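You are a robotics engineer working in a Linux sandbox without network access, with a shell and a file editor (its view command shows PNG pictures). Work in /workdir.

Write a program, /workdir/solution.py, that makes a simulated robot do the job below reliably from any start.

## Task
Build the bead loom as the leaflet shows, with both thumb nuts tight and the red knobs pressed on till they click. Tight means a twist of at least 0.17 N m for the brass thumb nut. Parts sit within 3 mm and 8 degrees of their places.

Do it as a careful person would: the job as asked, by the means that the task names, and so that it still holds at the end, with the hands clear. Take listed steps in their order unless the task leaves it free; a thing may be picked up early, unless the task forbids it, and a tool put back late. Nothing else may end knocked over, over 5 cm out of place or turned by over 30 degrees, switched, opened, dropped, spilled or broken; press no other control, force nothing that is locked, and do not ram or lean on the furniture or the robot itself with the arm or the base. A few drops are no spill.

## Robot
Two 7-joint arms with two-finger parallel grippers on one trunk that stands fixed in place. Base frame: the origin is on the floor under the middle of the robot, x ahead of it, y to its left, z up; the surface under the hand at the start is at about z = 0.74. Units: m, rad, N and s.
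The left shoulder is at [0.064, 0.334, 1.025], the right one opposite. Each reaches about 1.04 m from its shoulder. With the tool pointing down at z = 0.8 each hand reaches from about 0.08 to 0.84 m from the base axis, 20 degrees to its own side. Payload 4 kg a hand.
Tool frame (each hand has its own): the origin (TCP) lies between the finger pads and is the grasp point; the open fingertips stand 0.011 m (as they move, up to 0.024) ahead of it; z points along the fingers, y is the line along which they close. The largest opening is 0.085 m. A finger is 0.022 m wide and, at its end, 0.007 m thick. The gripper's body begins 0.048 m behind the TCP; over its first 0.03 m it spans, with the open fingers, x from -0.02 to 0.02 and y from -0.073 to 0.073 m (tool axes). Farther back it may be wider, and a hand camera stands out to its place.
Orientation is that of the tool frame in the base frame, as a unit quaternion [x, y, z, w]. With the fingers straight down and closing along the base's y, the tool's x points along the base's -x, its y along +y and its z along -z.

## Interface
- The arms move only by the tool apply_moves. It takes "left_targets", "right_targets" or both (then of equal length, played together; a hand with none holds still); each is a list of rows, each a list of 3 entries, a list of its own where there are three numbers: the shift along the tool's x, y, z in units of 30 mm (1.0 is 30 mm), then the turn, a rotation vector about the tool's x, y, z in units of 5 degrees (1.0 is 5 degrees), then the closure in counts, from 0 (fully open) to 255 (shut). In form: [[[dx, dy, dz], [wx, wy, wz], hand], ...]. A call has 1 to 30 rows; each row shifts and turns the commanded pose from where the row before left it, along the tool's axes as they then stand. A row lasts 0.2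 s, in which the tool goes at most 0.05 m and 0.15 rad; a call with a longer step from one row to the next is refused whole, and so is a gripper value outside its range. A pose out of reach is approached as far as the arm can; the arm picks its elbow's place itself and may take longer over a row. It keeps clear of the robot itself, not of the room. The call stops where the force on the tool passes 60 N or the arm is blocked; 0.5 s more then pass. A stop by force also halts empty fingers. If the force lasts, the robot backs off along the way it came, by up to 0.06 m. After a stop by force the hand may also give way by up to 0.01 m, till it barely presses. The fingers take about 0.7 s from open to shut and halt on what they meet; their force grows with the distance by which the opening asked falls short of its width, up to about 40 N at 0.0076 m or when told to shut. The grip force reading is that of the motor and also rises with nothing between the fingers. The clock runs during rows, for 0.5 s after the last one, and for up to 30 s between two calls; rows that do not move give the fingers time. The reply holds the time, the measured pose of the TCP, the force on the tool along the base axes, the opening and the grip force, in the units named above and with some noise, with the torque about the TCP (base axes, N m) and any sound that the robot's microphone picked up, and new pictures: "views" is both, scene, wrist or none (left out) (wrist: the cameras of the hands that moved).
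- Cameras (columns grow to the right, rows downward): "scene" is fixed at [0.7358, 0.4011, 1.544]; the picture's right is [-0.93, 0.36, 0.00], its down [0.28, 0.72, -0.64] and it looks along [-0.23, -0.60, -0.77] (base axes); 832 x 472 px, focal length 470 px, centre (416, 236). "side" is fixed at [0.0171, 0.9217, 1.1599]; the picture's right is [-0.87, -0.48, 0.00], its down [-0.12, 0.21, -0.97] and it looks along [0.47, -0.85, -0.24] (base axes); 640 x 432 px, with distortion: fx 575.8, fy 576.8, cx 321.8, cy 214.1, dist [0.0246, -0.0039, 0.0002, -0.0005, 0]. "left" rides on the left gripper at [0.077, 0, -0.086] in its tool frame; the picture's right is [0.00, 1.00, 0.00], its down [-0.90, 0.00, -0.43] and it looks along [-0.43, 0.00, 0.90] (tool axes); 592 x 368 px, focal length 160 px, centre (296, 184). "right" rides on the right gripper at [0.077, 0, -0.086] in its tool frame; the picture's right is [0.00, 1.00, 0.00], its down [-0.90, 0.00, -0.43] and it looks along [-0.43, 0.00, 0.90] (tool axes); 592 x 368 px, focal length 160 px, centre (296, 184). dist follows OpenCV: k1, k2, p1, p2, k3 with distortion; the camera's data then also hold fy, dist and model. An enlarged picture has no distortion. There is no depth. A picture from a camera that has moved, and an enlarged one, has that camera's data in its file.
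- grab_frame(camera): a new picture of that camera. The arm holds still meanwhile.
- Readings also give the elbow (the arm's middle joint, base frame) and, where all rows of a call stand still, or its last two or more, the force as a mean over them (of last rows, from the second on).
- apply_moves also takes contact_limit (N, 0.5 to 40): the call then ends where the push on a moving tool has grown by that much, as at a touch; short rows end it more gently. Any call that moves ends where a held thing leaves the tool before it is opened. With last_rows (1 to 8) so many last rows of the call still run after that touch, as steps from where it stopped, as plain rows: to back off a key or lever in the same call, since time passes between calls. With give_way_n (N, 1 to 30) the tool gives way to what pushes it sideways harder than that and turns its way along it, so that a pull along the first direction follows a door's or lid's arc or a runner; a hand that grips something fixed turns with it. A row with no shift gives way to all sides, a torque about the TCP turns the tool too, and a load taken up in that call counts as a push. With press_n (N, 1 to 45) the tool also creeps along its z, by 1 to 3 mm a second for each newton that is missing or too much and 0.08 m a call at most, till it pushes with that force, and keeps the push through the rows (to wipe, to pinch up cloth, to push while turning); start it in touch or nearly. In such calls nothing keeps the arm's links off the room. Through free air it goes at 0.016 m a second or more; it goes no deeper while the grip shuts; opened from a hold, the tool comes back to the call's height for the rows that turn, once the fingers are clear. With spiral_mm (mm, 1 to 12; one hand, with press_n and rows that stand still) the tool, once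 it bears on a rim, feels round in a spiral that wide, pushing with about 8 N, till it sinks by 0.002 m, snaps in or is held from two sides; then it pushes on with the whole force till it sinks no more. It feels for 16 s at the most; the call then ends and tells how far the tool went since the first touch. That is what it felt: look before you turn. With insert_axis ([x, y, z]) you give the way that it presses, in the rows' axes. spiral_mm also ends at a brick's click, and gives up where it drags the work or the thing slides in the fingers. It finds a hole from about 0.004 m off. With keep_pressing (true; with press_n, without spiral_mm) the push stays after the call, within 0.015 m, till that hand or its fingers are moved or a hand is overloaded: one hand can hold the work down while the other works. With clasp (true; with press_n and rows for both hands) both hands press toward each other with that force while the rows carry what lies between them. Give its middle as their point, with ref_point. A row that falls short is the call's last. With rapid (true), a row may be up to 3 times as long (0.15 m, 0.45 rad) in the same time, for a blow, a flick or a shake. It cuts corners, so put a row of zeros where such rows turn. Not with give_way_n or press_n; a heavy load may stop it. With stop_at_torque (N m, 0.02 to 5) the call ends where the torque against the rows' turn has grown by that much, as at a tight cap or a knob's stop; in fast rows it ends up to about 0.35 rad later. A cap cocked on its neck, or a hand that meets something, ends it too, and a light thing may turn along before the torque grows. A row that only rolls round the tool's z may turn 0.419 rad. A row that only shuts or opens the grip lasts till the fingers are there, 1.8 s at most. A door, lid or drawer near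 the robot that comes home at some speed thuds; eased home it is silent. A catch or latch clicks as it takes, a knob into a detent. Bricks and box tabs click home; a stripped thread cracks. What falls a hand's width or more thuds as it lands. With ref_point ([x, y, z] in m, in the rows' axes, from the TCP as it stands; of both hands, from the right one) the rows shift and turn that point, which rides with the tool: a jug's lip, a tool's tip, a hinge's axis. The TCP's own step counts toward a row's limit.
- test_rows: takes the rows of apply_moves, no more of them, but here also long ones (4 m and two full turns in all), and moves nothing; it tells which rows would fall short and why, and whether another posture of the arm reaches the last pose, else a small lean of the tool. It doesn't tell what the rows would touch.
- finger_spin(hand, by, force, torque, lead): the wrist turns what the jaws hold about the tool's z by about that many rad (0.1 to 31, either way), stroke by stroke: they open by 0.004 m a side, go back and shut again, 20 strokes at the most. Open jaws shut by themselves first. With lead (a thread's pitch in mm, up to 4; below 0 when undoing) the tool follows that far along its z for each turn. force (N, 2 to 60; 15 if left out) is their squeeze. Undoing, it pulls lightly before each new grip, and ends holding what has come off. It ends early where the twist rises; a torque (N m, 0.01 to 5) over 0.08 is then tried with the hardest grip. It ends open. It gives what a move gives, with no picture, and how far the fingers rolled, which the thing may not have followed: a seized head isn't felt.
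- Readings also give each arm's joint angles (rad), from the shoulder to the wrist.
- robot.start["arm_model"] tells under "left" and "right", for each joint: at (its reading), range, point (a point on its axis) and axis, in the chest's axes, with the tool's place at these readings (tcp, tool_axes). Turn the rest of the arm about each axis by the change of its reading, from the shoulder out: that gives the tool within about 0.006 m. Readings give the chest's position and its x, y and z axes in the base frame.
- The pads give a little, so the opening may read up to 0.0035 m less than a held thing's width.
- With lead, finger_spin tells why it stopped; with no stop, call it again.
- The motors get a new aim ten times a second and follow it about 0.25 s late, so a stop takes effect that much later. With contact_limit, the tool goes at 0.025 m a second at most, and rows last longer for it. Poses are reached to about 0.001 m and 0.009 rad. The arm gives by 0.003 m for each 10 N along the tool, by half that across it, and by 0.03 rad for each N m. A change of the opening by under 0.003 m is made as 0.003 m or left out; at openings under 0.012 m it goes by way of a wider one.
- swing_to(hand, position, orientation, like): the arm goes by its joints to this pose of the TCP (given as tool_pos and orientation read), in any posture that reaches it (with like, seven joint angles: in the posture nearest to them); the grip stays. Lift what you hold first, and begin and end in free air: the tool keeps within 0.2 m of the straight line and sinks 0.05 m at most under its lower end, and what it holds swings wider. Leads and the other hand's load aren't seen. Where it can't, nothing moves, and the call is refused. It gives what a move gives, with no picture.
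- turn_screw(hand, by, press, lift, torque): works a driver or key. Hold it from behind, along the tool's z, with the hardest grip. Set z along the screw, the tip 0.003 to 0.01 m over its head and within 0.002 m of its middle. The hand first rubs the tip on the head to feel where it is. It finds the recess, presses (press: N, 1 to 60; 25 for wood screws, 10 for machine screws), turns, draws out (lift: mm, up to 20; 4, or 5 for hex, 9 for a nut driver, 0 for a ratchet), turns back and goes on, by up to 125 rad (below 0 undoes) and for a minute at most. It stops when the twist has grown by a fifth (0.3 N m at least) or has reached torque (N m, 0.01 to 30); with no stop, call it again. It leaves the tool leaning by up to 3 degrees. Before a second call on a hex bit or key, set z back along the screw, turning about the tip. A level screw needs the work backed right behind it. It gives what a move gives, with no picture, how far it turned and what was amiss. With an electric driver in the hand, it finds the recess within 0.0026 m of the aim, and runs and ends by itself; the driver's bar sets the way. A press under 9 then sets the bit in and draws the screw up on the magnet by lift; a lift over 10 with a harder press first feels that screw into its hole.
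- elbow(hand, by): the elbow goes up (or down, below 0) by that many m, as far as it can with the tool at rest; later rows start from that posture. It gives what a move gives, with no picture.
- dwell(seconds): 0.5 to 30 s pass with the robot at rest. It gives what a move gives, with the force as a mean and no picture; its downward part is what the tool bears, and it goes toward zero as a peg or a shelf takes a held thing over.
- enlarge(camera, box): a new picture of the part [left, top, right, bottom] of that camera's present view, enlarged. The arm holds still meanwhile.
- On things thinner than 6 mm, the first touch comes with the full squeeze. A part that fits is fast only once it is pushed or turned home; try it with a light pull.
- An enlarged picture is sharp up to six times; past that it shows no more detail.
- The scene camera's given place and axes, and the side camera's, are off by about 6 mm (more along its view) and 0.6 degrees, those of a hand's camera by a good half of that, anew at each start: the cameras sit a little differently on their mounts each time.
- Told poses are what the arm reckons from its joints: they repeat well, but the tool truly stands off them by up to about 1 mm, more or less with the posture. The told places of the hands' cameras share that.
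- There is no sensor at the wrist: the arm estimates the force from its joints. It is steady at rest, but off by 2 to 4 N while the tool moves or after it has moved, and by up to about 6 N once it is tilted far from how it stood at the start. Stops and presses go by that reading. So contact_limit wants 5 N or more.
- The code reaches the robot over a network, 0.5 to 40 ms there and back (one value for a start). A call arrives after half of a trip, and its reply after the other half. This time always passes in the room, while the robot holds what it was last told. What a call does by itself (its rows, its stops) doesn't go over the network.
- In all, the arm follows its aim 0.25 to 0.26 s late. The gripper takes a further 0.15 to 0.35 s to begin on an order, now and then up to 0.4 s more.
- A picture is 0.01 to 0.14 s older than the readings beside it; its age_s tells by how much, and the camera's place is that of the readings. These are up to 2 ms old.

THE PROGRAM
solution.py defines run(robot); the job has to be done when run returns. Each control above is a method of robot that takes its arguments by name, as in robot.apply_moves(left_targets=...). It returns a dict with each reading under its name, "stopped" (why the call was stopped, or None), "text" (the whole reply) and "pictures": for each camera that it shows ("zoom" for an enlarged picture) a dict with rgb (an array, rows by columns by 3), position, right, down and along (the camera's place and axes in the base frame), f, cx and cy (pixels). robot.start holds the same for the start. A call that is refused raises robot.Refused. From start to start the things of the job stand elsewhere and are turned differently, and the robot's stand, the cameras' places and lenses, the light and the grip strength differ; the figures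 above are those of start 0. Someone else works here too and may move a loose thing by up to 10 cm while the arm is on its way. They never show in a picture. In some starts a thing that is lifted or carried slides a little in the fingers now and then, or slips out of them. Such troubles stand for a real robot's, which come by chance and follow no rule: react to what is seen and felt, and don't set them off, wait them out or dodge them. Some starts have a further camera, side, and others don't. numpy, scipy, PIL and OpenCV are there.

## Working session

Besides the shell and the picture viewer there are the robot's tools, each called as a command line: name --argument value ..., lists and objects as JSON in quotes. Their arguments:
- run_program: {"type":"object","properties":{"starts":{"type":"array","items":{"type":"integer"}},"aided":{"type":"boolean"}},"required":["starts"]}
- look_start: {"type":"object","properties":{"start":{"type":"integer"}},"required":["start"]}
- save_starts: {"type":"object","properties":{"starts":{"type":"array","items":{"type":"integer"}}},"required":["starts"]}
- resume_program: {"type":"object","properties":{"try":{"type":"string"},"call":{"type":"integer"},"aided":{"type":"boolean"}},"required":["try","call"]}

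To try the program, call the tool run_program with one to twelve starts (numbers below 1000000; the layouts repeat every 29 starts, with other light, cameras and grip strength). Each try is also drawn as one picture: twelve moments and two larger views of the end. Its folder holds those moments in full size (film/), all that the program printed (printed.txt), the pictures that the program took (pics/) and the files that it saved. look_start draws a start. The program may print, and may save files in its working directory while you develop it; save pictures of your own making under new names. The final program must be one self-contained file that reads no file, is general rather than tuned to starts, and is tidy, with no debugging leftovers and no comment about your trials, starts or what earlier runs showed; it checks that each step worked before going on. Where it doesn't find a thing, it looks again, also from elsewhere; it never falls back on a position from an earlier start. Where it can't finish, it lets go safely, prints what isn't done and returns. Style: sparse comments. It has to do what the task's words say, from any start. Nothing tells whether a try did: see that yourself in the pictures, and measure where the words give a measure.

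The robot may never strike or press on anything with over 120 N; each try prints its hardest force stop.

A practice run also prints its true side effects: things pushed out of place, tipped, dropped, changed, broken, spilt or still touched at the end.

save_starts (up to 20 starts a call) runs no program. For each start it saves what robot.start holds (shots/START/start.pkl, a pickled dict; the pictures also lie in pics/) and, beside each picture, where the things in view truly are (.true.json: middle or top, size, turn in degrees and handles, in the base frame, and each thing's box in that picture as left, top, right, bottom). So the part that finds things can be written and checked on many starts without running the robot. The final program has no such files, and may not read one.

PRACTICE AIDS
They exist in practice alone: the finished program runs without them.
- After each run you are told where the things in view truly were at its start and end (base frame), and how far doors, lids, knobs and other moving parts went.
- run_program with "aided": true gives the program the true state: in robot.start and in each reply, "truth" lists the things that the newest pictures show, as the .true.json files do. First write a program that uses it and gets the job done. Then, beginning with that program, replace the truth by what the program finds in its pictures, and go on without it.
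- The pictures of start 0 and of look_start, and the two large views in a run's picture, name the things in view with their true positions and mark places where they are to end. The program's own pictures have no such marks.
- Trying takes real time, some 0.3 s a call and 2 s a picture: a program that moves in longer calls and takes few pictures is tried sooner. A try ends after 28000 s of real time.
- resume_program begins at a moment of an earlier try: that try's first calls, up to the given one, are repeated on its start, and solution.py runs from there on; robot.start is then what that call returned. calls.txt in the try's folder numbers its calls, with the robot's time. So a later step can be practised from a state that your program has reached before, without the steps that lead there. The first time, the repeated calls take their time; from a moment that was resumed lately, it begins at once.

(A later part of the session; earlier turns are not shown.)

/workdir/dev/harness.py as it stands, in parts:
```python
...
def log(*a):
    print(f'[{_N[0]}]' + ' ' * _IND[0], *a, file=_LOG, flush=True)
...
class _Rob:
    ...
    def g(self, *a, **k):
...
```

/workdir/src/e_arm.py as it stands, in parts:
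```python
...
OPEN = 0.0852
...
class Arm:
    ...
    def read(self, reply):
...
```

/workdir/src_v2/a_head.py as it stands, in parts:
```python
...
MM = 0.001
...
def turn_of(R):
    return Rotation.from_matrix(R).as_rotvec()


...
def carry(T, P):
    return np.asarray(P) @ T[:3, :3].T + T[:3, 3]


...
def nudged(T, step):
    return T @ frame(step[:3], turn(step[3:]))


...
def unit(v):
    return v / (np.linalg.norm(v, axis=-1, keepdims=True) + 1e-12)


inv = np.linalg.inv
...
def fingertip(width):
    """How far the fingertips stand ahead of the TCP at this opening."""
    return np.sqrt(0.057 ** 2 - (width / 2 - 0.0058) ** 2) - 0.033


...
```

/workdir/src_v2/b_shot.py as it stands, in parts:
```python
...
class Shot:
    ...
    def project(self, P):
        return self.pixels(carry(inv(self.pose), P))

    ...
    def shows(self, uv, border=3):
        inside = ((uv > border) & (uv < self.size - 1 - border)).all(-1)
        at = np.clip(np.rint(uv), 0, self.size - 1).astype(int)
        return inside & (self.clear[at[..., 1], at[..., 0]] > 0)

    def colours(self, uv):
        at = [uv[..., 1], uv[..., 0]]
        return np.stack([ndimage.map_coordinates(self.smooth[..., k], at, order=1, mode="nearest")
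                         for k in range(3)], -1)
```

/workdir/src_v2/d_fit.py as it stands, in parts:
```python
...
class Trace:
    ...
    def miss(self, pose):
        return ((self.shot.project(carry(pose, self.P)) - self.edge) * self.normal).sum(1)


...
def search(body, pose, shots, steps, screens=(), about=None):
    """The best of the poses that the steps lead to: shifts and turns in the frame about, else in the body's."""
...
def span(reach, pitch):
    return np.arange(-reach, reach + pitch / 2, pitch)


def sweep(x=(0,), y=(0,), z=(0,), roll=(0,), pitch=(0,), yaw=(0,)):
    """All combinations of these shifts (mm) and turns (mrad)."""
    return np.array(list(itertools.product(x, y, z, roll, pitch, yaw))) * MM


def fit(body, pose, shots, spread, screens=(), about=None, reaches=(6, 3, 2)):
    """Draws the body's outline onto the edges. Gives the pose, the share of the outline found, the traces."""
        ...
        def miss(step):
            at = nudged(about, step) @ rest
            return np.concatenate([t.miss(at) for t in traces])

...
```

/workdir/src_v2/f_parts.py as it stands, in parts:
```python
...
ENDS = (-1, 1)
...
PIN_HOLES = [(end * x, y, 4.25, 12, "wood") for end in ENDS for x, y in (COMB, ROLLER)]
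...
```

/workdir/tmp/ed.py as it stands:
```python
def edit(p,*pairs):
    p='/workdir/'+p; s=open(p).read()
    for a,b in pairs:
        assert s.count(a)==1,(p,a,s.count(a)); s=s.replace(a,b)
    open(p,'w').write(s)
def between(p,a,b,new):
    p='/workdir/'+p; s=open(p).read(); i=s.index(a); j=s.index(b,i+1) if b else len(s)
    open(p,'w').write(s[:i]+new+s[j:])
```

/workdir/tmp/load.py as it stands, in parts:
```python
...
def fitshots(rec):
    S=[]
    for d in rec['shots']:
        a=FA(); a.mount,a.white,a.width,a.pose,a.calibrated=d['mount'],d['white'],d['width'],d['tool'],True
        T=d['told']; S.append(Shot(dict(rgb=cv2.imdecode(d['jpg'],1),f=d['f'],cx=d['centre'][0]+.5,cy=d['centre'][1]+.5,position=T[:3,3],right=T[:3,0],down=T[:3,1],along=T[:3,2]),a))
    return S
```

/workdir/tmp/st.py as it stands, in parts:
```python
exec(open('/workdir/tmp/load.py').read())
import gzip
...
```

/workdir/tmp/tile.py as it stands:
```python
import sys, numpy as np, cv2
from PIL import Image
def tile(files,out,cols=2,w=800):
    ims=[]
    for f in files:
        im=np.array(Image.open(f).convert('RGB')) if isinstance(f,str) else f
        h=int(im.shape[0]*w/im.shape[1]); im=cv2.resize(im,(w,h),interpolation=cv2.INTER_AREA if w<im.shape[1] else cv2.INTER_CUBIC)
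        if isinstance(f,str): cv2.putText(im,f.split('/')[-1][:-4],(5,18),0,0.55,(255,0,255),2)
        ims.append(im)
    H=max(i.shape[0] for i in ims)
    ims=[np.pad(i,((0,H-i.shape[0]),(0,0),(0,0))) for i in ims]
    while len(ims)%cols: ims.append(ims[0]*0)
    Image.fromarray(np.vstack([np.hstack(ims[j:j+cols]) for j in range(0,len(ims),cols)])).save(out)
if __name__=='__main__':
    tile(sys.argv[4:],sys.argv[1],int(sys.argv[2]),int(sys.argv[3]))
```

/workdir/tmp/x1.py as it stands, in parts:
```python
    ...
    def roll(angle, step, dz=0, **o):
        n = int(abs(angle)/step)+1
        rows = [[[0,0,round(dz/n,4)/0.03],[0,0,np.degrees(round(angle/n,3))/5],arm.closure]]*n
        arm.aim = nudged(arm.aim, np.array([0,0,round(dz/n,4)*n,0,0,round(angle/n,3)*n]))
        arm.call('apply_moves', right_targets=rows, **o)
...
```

```bash
cd /workdir && cat > tmp/pads.py <<'E'
exec(open('tmp/load.py').read())
from scipy.optimize import least_squares
class Pads(Body):
    def __init__(s,w,g): s.w,s.g=w,g
    def outline(s,eye):
        a,b,z0,z1,x=np.array(s.g[:5])*MM; t=fingertip(s.w)
        E=[]
        for e in ENDS:
            C=np.array([(x,e*(s.w/2+y),t-z) for y,z in ((a,z0),(b,z0),(b,z1),(a,z1))])
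            for p,q in zip(C,np.roll(C,1,0)):
                for k in np.linspace(.15,.85,20): E.append((p+k*(q-p),unit(q-p),(p+q)/2-C.mean(0)))
        return (*np.array(E).transpose(1,0,2),np.full(len(E),'steel'))
g0=np.array([1.4,6.5,37.5,2.6,11.])
R={}
for r in (1,2,5,7,8):
    S=fitshots(pickle.load(open(f'runs/025_start{r}/pads.pkl','rb'))); T=[]
    for i in (0,2,4,8):
        sh=S[i:i+2]
        for s in sh: s.clear[:]=1
        B=Pads(sh[0].width,g0)
        p=search(B,sh[0].tool,sh,sweep(span(3,.3),span(3,.3),span(3,.6)))
        p,share,tr=fit(B,p,sh,(2,2,2,10,10,10))
        d=inv(sh[0].tool)@p; print(r,sh[0].width,round(share,2),d[:3,3]*1000,turn_of(d[:3,:3])*1000,[len(t.P) for t in tr])
        P0=B.outline(0)[0]
        for t in tr: t.ix=cKDTree(P0).query(t.P)[1]; t.weight=t.weight*(abs(t.miss(p))<2.5)
        T+=tr
    R[r]=(S[0].arm.mount.copy(),T)
def res(x):
    out=[]
    for k,(m,T) in enumerate(R.values()):
        d=x[5+6*k:11+6*k]
        for t in T:
            t.shot.arm.mount=nudged(m,d*MM); t.P=Pads(t.shot.width,g0+x[:5]).outline(0)[0][t.ix]
            out.append(t.miss(t.shot.tool)*t.weight)
        out.append(d/np.array([1,1,1,3,3,3]))
    return np.concatenate(out)
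o=least_squares(res,np.zeros(35),loss='soft_l1',diff_step=None)
print(g0+o.x[:5]);print(o.x[5:].reshape(5,6));print(np.std(o.fun))
for t in R[7][1]: print(t.shot.width,[round(np.median(t.miss(t.shot.tool)[t.ix//20==k]),2) for k in set(t.ix//20)])
E
python3 tmp/pads.py 2>&1 | sed 's/np.float64//g'
```

```text
1 0.0852 0.98 [-0.202  0.693  0.698] [  4.663 -20.058   1.544] [80, 80]
1 0.0503 0.99 [0.15  0.642 0.417] [  4.202 -21.445   1.483] [80, 80]
1 0.0204 1.0 [0.312 0.637 0.195] [  2.032 -24.041   2.176] [159, 160]
1 0.0852 0.88 [-1.16   1.447  1.974] [ 0.331 -8.55   0.293] [80, 80]
2 0.0851 0.97 [-0.356  0.021 -0.462] [  2.238 -19.342  -0.103] [80, 80]
2 0.0506 0.99 [-0.589  0.081 -0.038] [  2.841 -16.746   0.264] [80, 80]
2 0.0205 1.0 [-0.313  0.095 -0.37 ] [  3.085 -19.553   0.493] [146, 153]
2 0.0848 0.83 [-0.358  0.074 -0.575] [ -4.323 -17.281  -4.416] [80, 80]
5 0.0851 0.93 [-0.737  0.579 -1.243] [  0.612 -19.19   -0.027] [80, 80]
5 0.05 0.88 [-2.101 -0.245  0.576] [ 1.306 -1.029  0.052] [80, 80]
5 0.02 0.89 [-3.701 -0.28   2.67 ] [ 0.732 17.108  0.372] [147, 149]
5 0.0851 0.94 [-0.719  0.576 -1.273] [  1.014 -19.163   0.336] [80, 80]
7 0.0853 0.82 [ 0.491  1.164 -0.864] [  0.607 -19.891  -4.093] [80, 80]
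7 0.0505 0.88 [-1.243  0.332  1.727] [ 6.934 -3.031 -0.303] [80, 80]
7 0.02 0.89 [-2.075  0.301  2.923] [ 6.653  4.795 -0.163] [151, 160]
7 0.0853 0.82 [ 0.502  1.251 -0.94 ] [ -0.54  -19.591  -5.444] [80, 80]
8 0.0853 0.78 [ 0.04  -0.012 -0.418] [-0.29   2.713  1.448] [80, 80]
8 0.0503 0.79 [ 0.112 -0.015 -0.78 ] [-0.434 -1.311  1.102] [80, 80]
8 0.0204 1.0 [ 0.289 -0.018 -0.506] [ -0.881 -24.857   0.992] [130, 137]
8 0.0853 0.77 [ 0.052 -0.028 -0.633] [-0.802  6.232  0.826] [80, 80]
[ 1.441  6.495 37.079  2.867 11.443]
[[-0.849  0.516 -0.969  5.632  1.696  0.7  ]
 [-0.421 -0.344 -0.112  4.508  3.264  0.576]
 [ 0.318 -1.243  0.592  2.094 -5.753  3.329]
 [-0.467  0.676  0.569  8.27  -3.378  6.462]
 [ 0.009 -0.09  -0.18   3.838 -0.423 -1.448]]
1.7576093839621363
0.0853 [(-0.01), (0.25), (0.07), (-1.15)]
0.0853 [(1.02), (-4.82), (-0.25), (0.43)]
0.0505 [(-1.06), (0.28), (1.14), (-0.59)]
0.0505 [(-12.29), (0.05), (15.05), (0.5)]
0.02 [(0.73), (0.02), (-0.68), (-0.14), (-10.03), (-0.19), (12.73), (0.51)]
0.02 [(0.82), (0.02), (-0.69), (-0.17), (-9.84), (-0.0), (13.2), (0.48)]
0.0853 [(-0.87), (-0.49), (0.96), (-0.63)]
0.0853 [(1.96), (-5.34), (-1.15), (0.45)]
```

```bash
cd /workdir && python3 - <<'E'
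exec(open('tmp/ed.py').read())
edit('tmp/pads.py',
("C=np.array([(x,e*(s.w/2+y),t-z) for y,z in ((a,z0),(b,z0),(b,z1),(a,z1))])","C=np.array([(xx,e*(s.w/2+y),t-z) for xx,y,z in ((x,b,.037),(z0,b,z1),(z0,a,z1),(x,a,.037))])"),
("zip(C,np.roll(C,1,0))","zip(C,C[1:])"),
("g0=np.array([1.4,6.5,37.5,2.6,11.])","g0=np.array([1.4,6.5,10.6,2.8,11.3])"),
("sweep(span(3,.3),span(3,.3),span(3,.6))","sweep(span(3,.3),span(3,.3),span(3,.4))"))
E
python3 tmp/pads.py 2>&1 | sed 's/np.float64//g'
```

```text
1 0.0852 1.0 [0.242 0.689 0.811] [ 4.82  18.488  1.665] [60, 60]
1 0.0503 1.0 [0.196 0.64  0.523] [ 4.368 14.276  1.813] [60, 60]
1 0.0204 0.99 [0.25  0.631 0.341] [1.949 9.818 2.735] [120, 120]
1 0.0852 1.0 [0.394 0.629 0.557] [ 2.315 17.817  1.765] [60, 60]
2 0.0851 1.0 [ 0.092  0.023 -0.354] [ 1.999 20.105 -0.029] [60, 60]
2 0.0506 0.99 [-0.536  0.081  0.119] [ 2.776 16.96   0.234] [60, 60]
2 0.0205 1.0 [-0.351  0.094 -0.116] [3.208 8.836 0.739] [113, 117]
2 0.0848 1.0 [ 0.053  0.089 -0.386] [ 2.149 20.149  0.103] [60, 60]
5 0.0851 1.0 [-0.271  0.58  -1.111] [ 0.648 22.316  0.009] [60, 60]
5 0.05 1.0 [-0.165  0.569 -1.692] [ 1.145 18.251 -0.315] [60, 60]
5 0.02 1.0 [ 0.556  0.593 -2.525] [ 0.199  3.39  -0.117] [102, 114]
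5 0.0851 1.0 [-0.255  0.577 -1.14 ] [ 0.617 22.173 -0.01 ] [60, 60]
7 0.0853 1.0 [ 0.927  1.165 -0.777] [ 6.671 16.928 -0.589] [60, 60]
7 0.0505 1.0 [ 0.623  1.176 -0.745] [ 6.305 14.628 -0.758] [60, 60]
7 0.02 1.0 [ 1.755  1.203 -2.587] [7.592 5.856 0.487] [105, 120]
7 0.0853 1.0 [ 0.929  1.262 -0.82 ] [ 6.754 16.671 -1.052] [60, 60]
8 0.0853 1.0 [ 0.221 -0.011  0.11 ] [-0.018 17.48   1.535] [60, 60]
8 0.0503 0.98 [ 0.147 -0.014 -0.287] [-0.236 15.22   1.116] [60, 60]
8 0.0204 1.0 [ 0.228 -0.02  -0.294] [-0.644  5.459  1.164] [106, 107]
8 0.0853 1.0 [ 0.2   -0.022 -0.059] [-0.244 17.921  1.363] [60, 60]
[ 1.593  6.626 11.76   3.277 11.51 ]
[[-1.001  0.845 -1.814  9.433  2.953  0.207]
 [-0.355  0.438 -1.324 12.568  2.697  0.522]
 [-0.614 -1.432  0.107  1.297  0.542  0.391]
 [-1.454  0.637 -0.006  8.848  3.563  4.122]
 [-0.11   0.248 -1.094  8.172  0.577 -1.435]]
0.5177206972641861
0.0853 [(-0.26), (-0.39), (0.27)]
0.0853 [(0.44), (-0.14), (-0.24)]
0.0505 [(0.55), (-0.15), (-0.64)]
0.0505 [(0.82), (0.13), (-0.74)]
0.02 [(-1.24), (0.05), (1.23), (-0.89), (0.29), (1.27)]
0.02 [(-1.22), (0.04), (1.21), (-1.22), (0.27), (1.33)]
0.0853 [(0.63), (-0.01), (-0.54)]
0.0853 [(-0.49), (-0.07), (0.65)]
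```

run_program --starts '[28]' --aided true

```text
start 28: the program ran to its end; ended at 38 s after 9 calls; force stops 0; side effects: none; picture: runs/027_start28/film.png
truly, at the start (base frame, m): bolted loom side middle [0.59, -0.138, 0.801], turned 106.0 degrees; plain loom side middle [0.773, -0.11, 0.746], turned 95.0 degrees; oak spacer tube middle [0.731, 0.084, 0.8], turned -92.0 degrees; spring comb middle [0.673, 0.086, 0.8], turned -92.0 degrees; warp roller middle [0.615, 0.089, 0.812], turned -92.0 degrees; black ratchet disc middle [0.717, 0.185, 0.744], turned 20.0 degrees; oak spacer tube middle [0.668, -0.369, 0.8], turned -104.0 degrees; spring comb middle [0.612, -0.354, 0.8], turned -104.0 degrees; warp roller middle [0.556, -0.34, 0.812], turned -104.0 degrees; black ratchet disc middle [0.737, -0.297, 0.744], turned 89.0 degrees; brass thumb nut middle [0.574, 0.191, 0.745], turned 176.0 degrees; red roller knob middle [0.81, 0.079, 0.75], turned -26.0 degrees; brass thumb nut middle [0.736, -0.368, 0.745], turned -168.0 degrees; red roller knob middle [0.857, -0.433, 0.75], turned -46.0 degrees; oak parts rack middle [0.673, 0.086, 0.758], turned -92.0 degrees; white pot lid middle [0.497, 0.335, 0.745], turned -90.0 degrees
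truly, at the end (base frame, m): bolted loom side middle [0.59, -0.138, 0.801], turned 106.0 degrees; plain loom side middle [0.773, -0.11, 0.746], turned 95.0 degrees; oak spacer tube middle [0.731, 0.084, 0.8], turned -92.0 degrees; spring comb middle [0.673, 0.086, 0.8], turned -92.0 degrees; warp roller middle [0.615, 0.089, 0.812], turned -92.0 degrees; black ratchet disc middle [0.717, 0.185, 0.744], turned 20.0 degrees; oak spacer tube middle [0.668, -0.369, 0.8], turned -104.0 degrees; spring comb middle [0.612, -0.354, 0.8], turned -104.0 degrees; warp roller middle [0.556, -0.34, 0.812], turned -104.0 degrees; black ratchet disc middle [0.737, -0.297, 0.744], turned 89.0 degrees; brass thumb nut middle [0.574, 0.191, 0.745], turned 176.0 degrees; red roller knob middle [0.81, 0.079, 0.75], turned -26.0 degrees; brass thumb nut middle [0.736, -0.368, 0.745], turned -168.0 degrees; red roller knob middle [0.857, -0.433, 0.75], turned -46.0 degrees; oak parts rack middle [0.612, -0.354, 0.758], turned -104.0 degrees; white pot lid middle [0.497, 0.495, 0.745], turned -90.0 degrees
[1.897, -0.026, 2.541, 1.728, 0.016, 1.393, 0.052] [ 330.3 -511.2 1079.9] yaw -33.8 ax [-2.  1.] 1.0
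[1.344, -0.044, 1.943, 1.737, 0.04, 1.393, 0.003] [ 330.5 -511.8 1079.3] yaw -33.8 ax [-1.  2.] ['time: 23.4']
[1.979, -0.927, 1.794, 0.911, 0.922, 1.806, 1.646]
[2.035, -0.738, 1.724, 1.372, 0.728, 1.621, 1.183]
[2.396, -0.639, 1.756, 1.478, 0.625, 1.539, 0.778]
real 21 s; []
```

```bash
cd /workdir && python3 - <<'E'
exec(open('tmp/ed.py').read())
edit('tmp/pads.py',
("((x,b,.037),(z0,b,z1),(z0,a,z1),(x,a,.037))","((x,b,.037),(x,b-z0,z1),(x,a-z0,z1),(x,a,.037))"),
("g0=np.array([1.4,6.5,10.6,2.8,11.3])","g0=np.array([1.5,6.6,0.1,2.8,11.1])"))
E
python3 tmp/pads.py 2>&1 | sed 's/np.float64//g' | tail -27
```

```text
5 0.0851 1.0 [-0.632  0.581 -1.297] [0.864 7.953 0.175] [60, 60]
5 0.05 1.0 [-0.428  0.571 -1.849] [ 0.882  7.245 -0.096] [60, 60]
5 0.02 1.0 [ 0.135  0.591 -2.643] [ 0.105  3.577 -0.213] [102, 113]
5 0.0851 1.0 [-0.617  0.576 -1.327] [ 0.615  7.585 -0.011] [60, 60]
7 0.0853 1.0 [ 0.563  1.17  -0.954] [ 6.46   1.482 -0.583] [60, 60]
7 0.0505 0.98 [ 0.366  1.177 -0.928] [ 6.224  3.166 -0.833] [60, 60]
7 0.02 1.0 [ 1.408  1.203 -2.781] [ 6.554  3.488 -0.218] [105, 120]
7 0.0853 1.0 [ 0.568  1.262 -1.017] [ 6.688  1.526 -1.148] [60, 60]
8 0.0853 1.0 [-0.137 -0.006 -0.088] [0.358 2.507 1.803] [60, 60]
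8 0.0503 1.0 [-0.103 -0.011 -0.471] [0.158 3.046 1.378] [60, 60]
8 0.0204 0.99 [-0.138 -0.012 -0.464] [0.154 3.586 1.654] [105, 107]
8 0.0853 1.0 [-0.165 -0.02  -0.251] [-0.001  2.382  1.498] [60, 60]
[ 1.536  6.569 -0.101  3.378 11.54 ]
[[-0.997  0.919 -1.952  8.306  2.919  0.195]
 [-0.333  0.504 -1.445 11.316  2.505  0.541]
 [-0.616 -1.362 -0.015  0.041  0.533  0.335]
 [-1.422  0.702 -0.146  7.506  3.289  4.111]
 [-0.106  0.283 -1.212  6.543  0.567 -1.43 ]]
0.5248032945483864
0.0853 [(-0.28), (-0.5), (0.32)]
0.0853 [(0.42), (-0.17), (-0.26)]
0.0505 [(0.59), (-0.12), (-0.65)]
0.0505 [(0.85), (0.14), (-0.81)]
0.02 [(-1.21), (0.1), (1.28), (-0.73), (0.31), (1.33)]
0.02 [(-1.22), (0.08), (1.27), (-1.25), (0.29), (1.29)]
0.0853 [(0.54), (0.01), (-0.55)]
0.0853 [(-0.46), (-0.1), (0.67)]
```

```bash
cd /workdir
python3 - <<'E'
exec(open('tmp/load.py').read())
ims=[]
for r,i,c in ((2,0,(0.793,-0.472,0.75)),(8,0,(0.6,-0.262,0.753)),(1,0,(0.494,-0.198,0.75)),(5,3,(0.657,-0.123,0.744)),(8,5,(0.621,-0.329,0.745)),(2,5,(0.464,-0.191,0.745))):
    D=pickle.load(open(f'runs/025_start{r}/drops.pkl','rb'))[i]; col=[]
    for s in fitshots(D)[:3]:
        u=s.project(np.array(c)); col.append(cv2.resize(cv2.getRectSubPix(s.rgb.astype(np.uint8),(50,50),tuple(map(float,u))),None,fx=4,fy=4,interpolation=cv2.INTER_CUBIC))
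    ims.append(np.vstack(col)); print(s.f)
cv2.imwrite('tmp/a.jpg',np.hstack(ims)[...,::-1])
E
python3 tmp/tile.py tmp/b.jpg 3 500 $(ls runs/023_start5/dbg_*knob* | tail -12 | head -3)
```

```text
422.2
395.1Traceback (most recent call last):
  File "<stdin>", line 4, in <module>
FileNotFoundError: [Errno 2] No such file or directory: 'runs/025_start1/drops.pkl'
```

View /workdir/tmp/a.jpg

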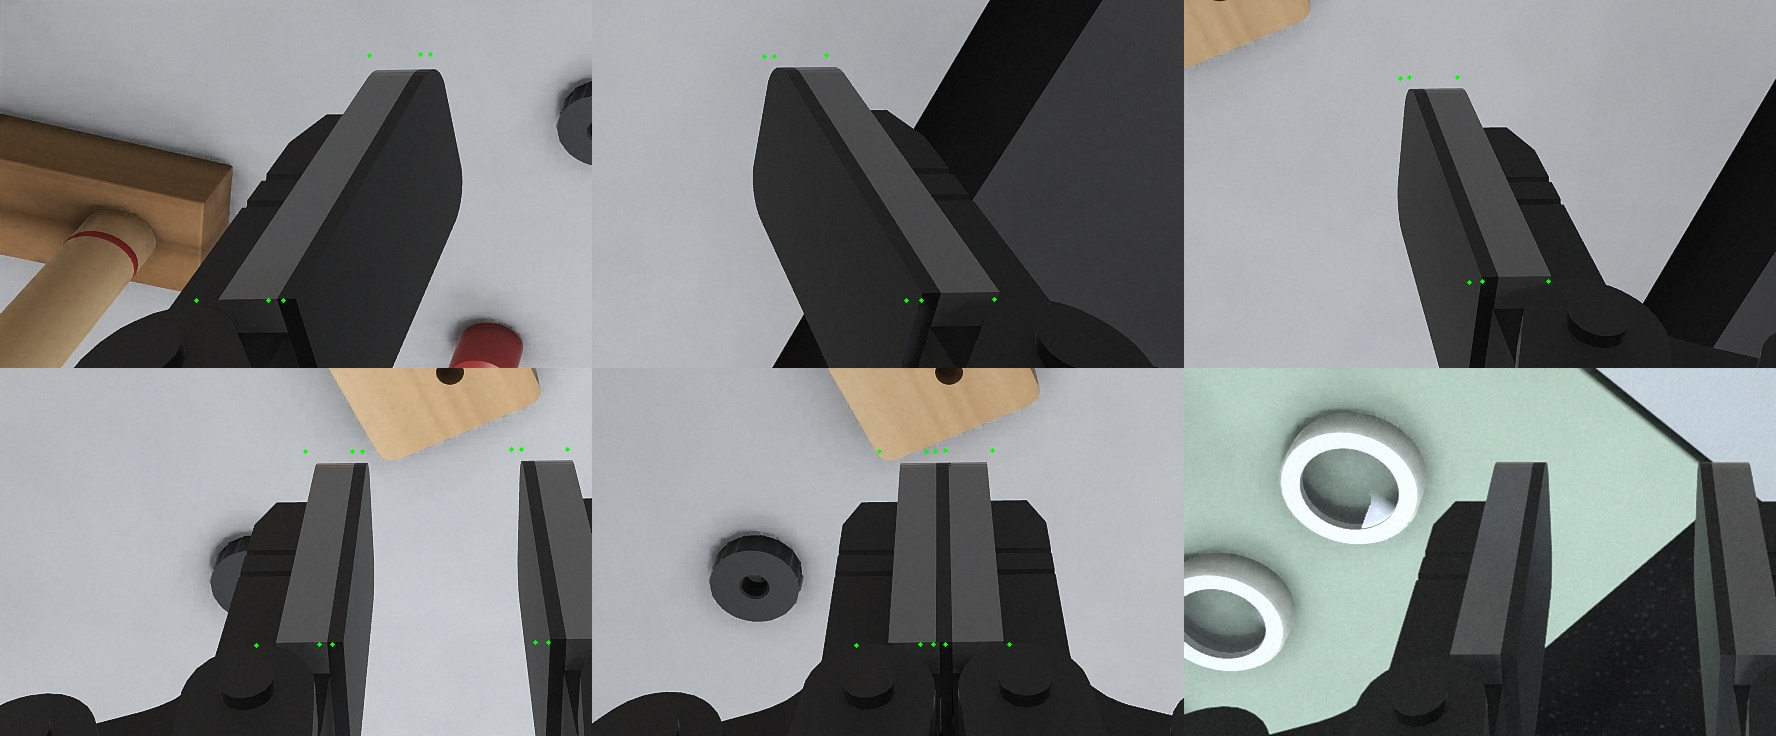

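View /workdir/tmp/b.jpg

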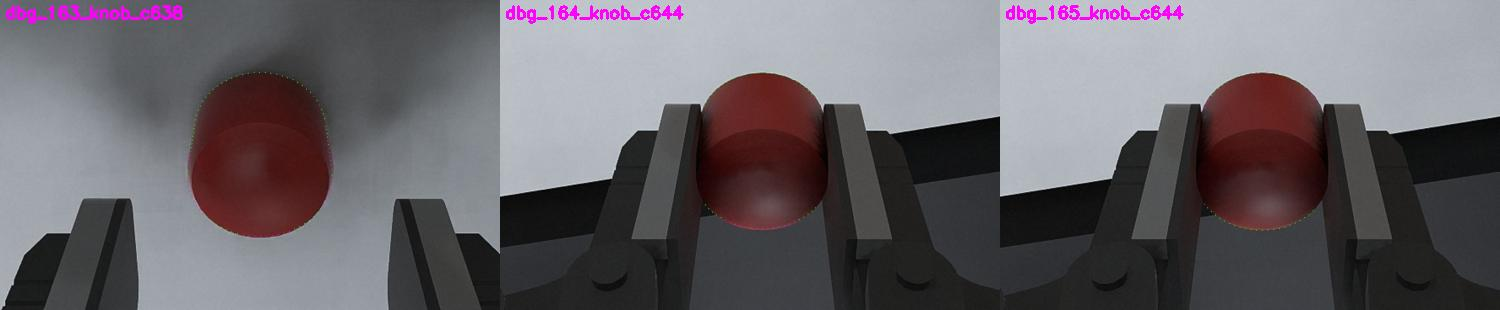

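```bash
cd /workdir && python3 - <<'E'
exec(open('tmp/load.py').read())
ims=[]
for r,i,c in ((2,0,(0.793,-0.472,0.75)),(8,0,(0.6,-0.262,0.753)),(7,0,(0.408,0.07,0.753)),(5,3,(0.657,-0.123,0.744)),(8,4,(0.516,-0.489,0.744)),(8,5,(0.621,-0.329,0.745)),(2,5,(0.464,-0.191,0.745))):
    D=pickle.load(open(f'runs/025_start{r}/drops.pkl','rb'))[i]; col=[]
    for s in fitshots(D)[:3]:
        u=s.project(np.array(c)); col.append(cv2.resize(cv2.getRectSubPix(s.rgb.astype(np.uint8),(44,44),tuple(map(float,u))),None,fx=4,fy=4,interpolation=cv2.INTER_CUBIC))
    ims.append(np.vstack(col))
cv2.imwrite('tmp/c.jpg',np.hstack(ims)[...,::-1])
E
```

```text
(no output)
```

View /workdir/tmp/c.jpg

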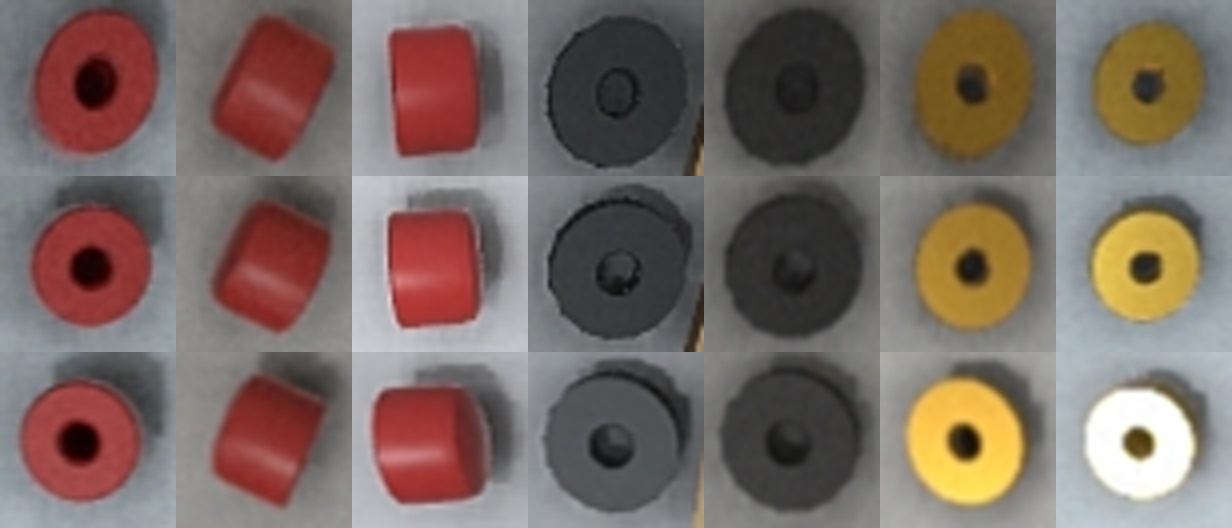

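```bash
cd /workdir && cat > tmp/holes.py <<'E'
exec(open('tmp/load.py').read())
import re
V=collections.defaultdict(list); ims=collections.defaultdict(list)
for r in (1,2,5,7,8,10,22):
    L=open(f'runs/023_start{r}/log.txt').read()
    steps=[(int(m[1]),m[2],int(m[3])) for m in re.finditer(r'\[(\d+)\] step (\w+) (-?\d)',L)]
    done={(k,e):(steps[i+1][0] if i+1<len(steps) else 9999) for i,(c,k,e) in enumerate(steps)}
    for f in pickle.load(open(f'runs/023_start{r}/fits.pkl','rb')):
        if f['by']!='measure_loom' or f['call']>done.get(('nut',1),9999): continue
        if r==7 and 200<f['call']<300: continue
        for s in fitshots(f):
            for (k,e),(x,y,_,z,_) in zip((('comb',-1),('roller',-1),('comb',1),('roller',1)),PIN_HOLES):
                P=carry(f['pose'],(np.array([x,y,z])+[(a,b,0) for a in (-1.5,0,1.5) for b in (-1.5,0,1.5)])*MM)
                ring=carry(f['pose'],(np.array([x,y,z])+[(13*np.cos(a),13*np.sin(a),0) for a in np.arange(0,6.28,.4)])*MM)
                u=s.project(P)
                if not s.shows(u,20).all() or unit(s.eye-P[4])[2]<.8: continue
                v=s.colours(u)[:,0].mean()/np.median(s.colours(s.project(ring))[:,0])
                key=(f['kind'],k,f['call']>done[k,e] and not (r==7 and k=='comb' and f['call']>200))
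                V[key].append(v); ims[key].append((v,cv2.resize(cv2.getRectSubPix(s.rgb.astype(np.uint8),(60,60),tuple(map(float,u[4]))),None,fx=2,fy=2)))
rows=[]
for k in sorted(V):
    print(k,len(V[k]),np.percentile(V[k],[0,10,50,90,100]))
    I=sorted(ims[k],key=lambda t:t[0]); rows.append(np.hstack([I[int(j)][1] for j in np.linspace(0,len(I)-1,8)]))
cv2.imwrite('tmp/c.jpg',np.vstack(rows)[...,::-1])
E
python3 tmp/holes.py
```

```text
('bolted', 'comb', False) 43 [0.11  0.155 0.213 0.284 0.762]
('bolted', 'comb', True) 20 [0.588 0.63  0.915 1.101 1.347]
('bolted', 'roller', False) 55 [0.122 0.158 0.202 0.265 0.329]
('bolted', 'roller', True) 6 [0.859 0.879 1.019 1.214 1.285]
('plain', 'comb', False) 5 [0.401 0.41  0.431 0.539 0.591]
('plain', 'comb', True) 45 [0.66  0.725 0.82  0.916 0.942]
('plain', 'roller', True) 40 [0.4   0.508 0.586 0.857 0.906]
```

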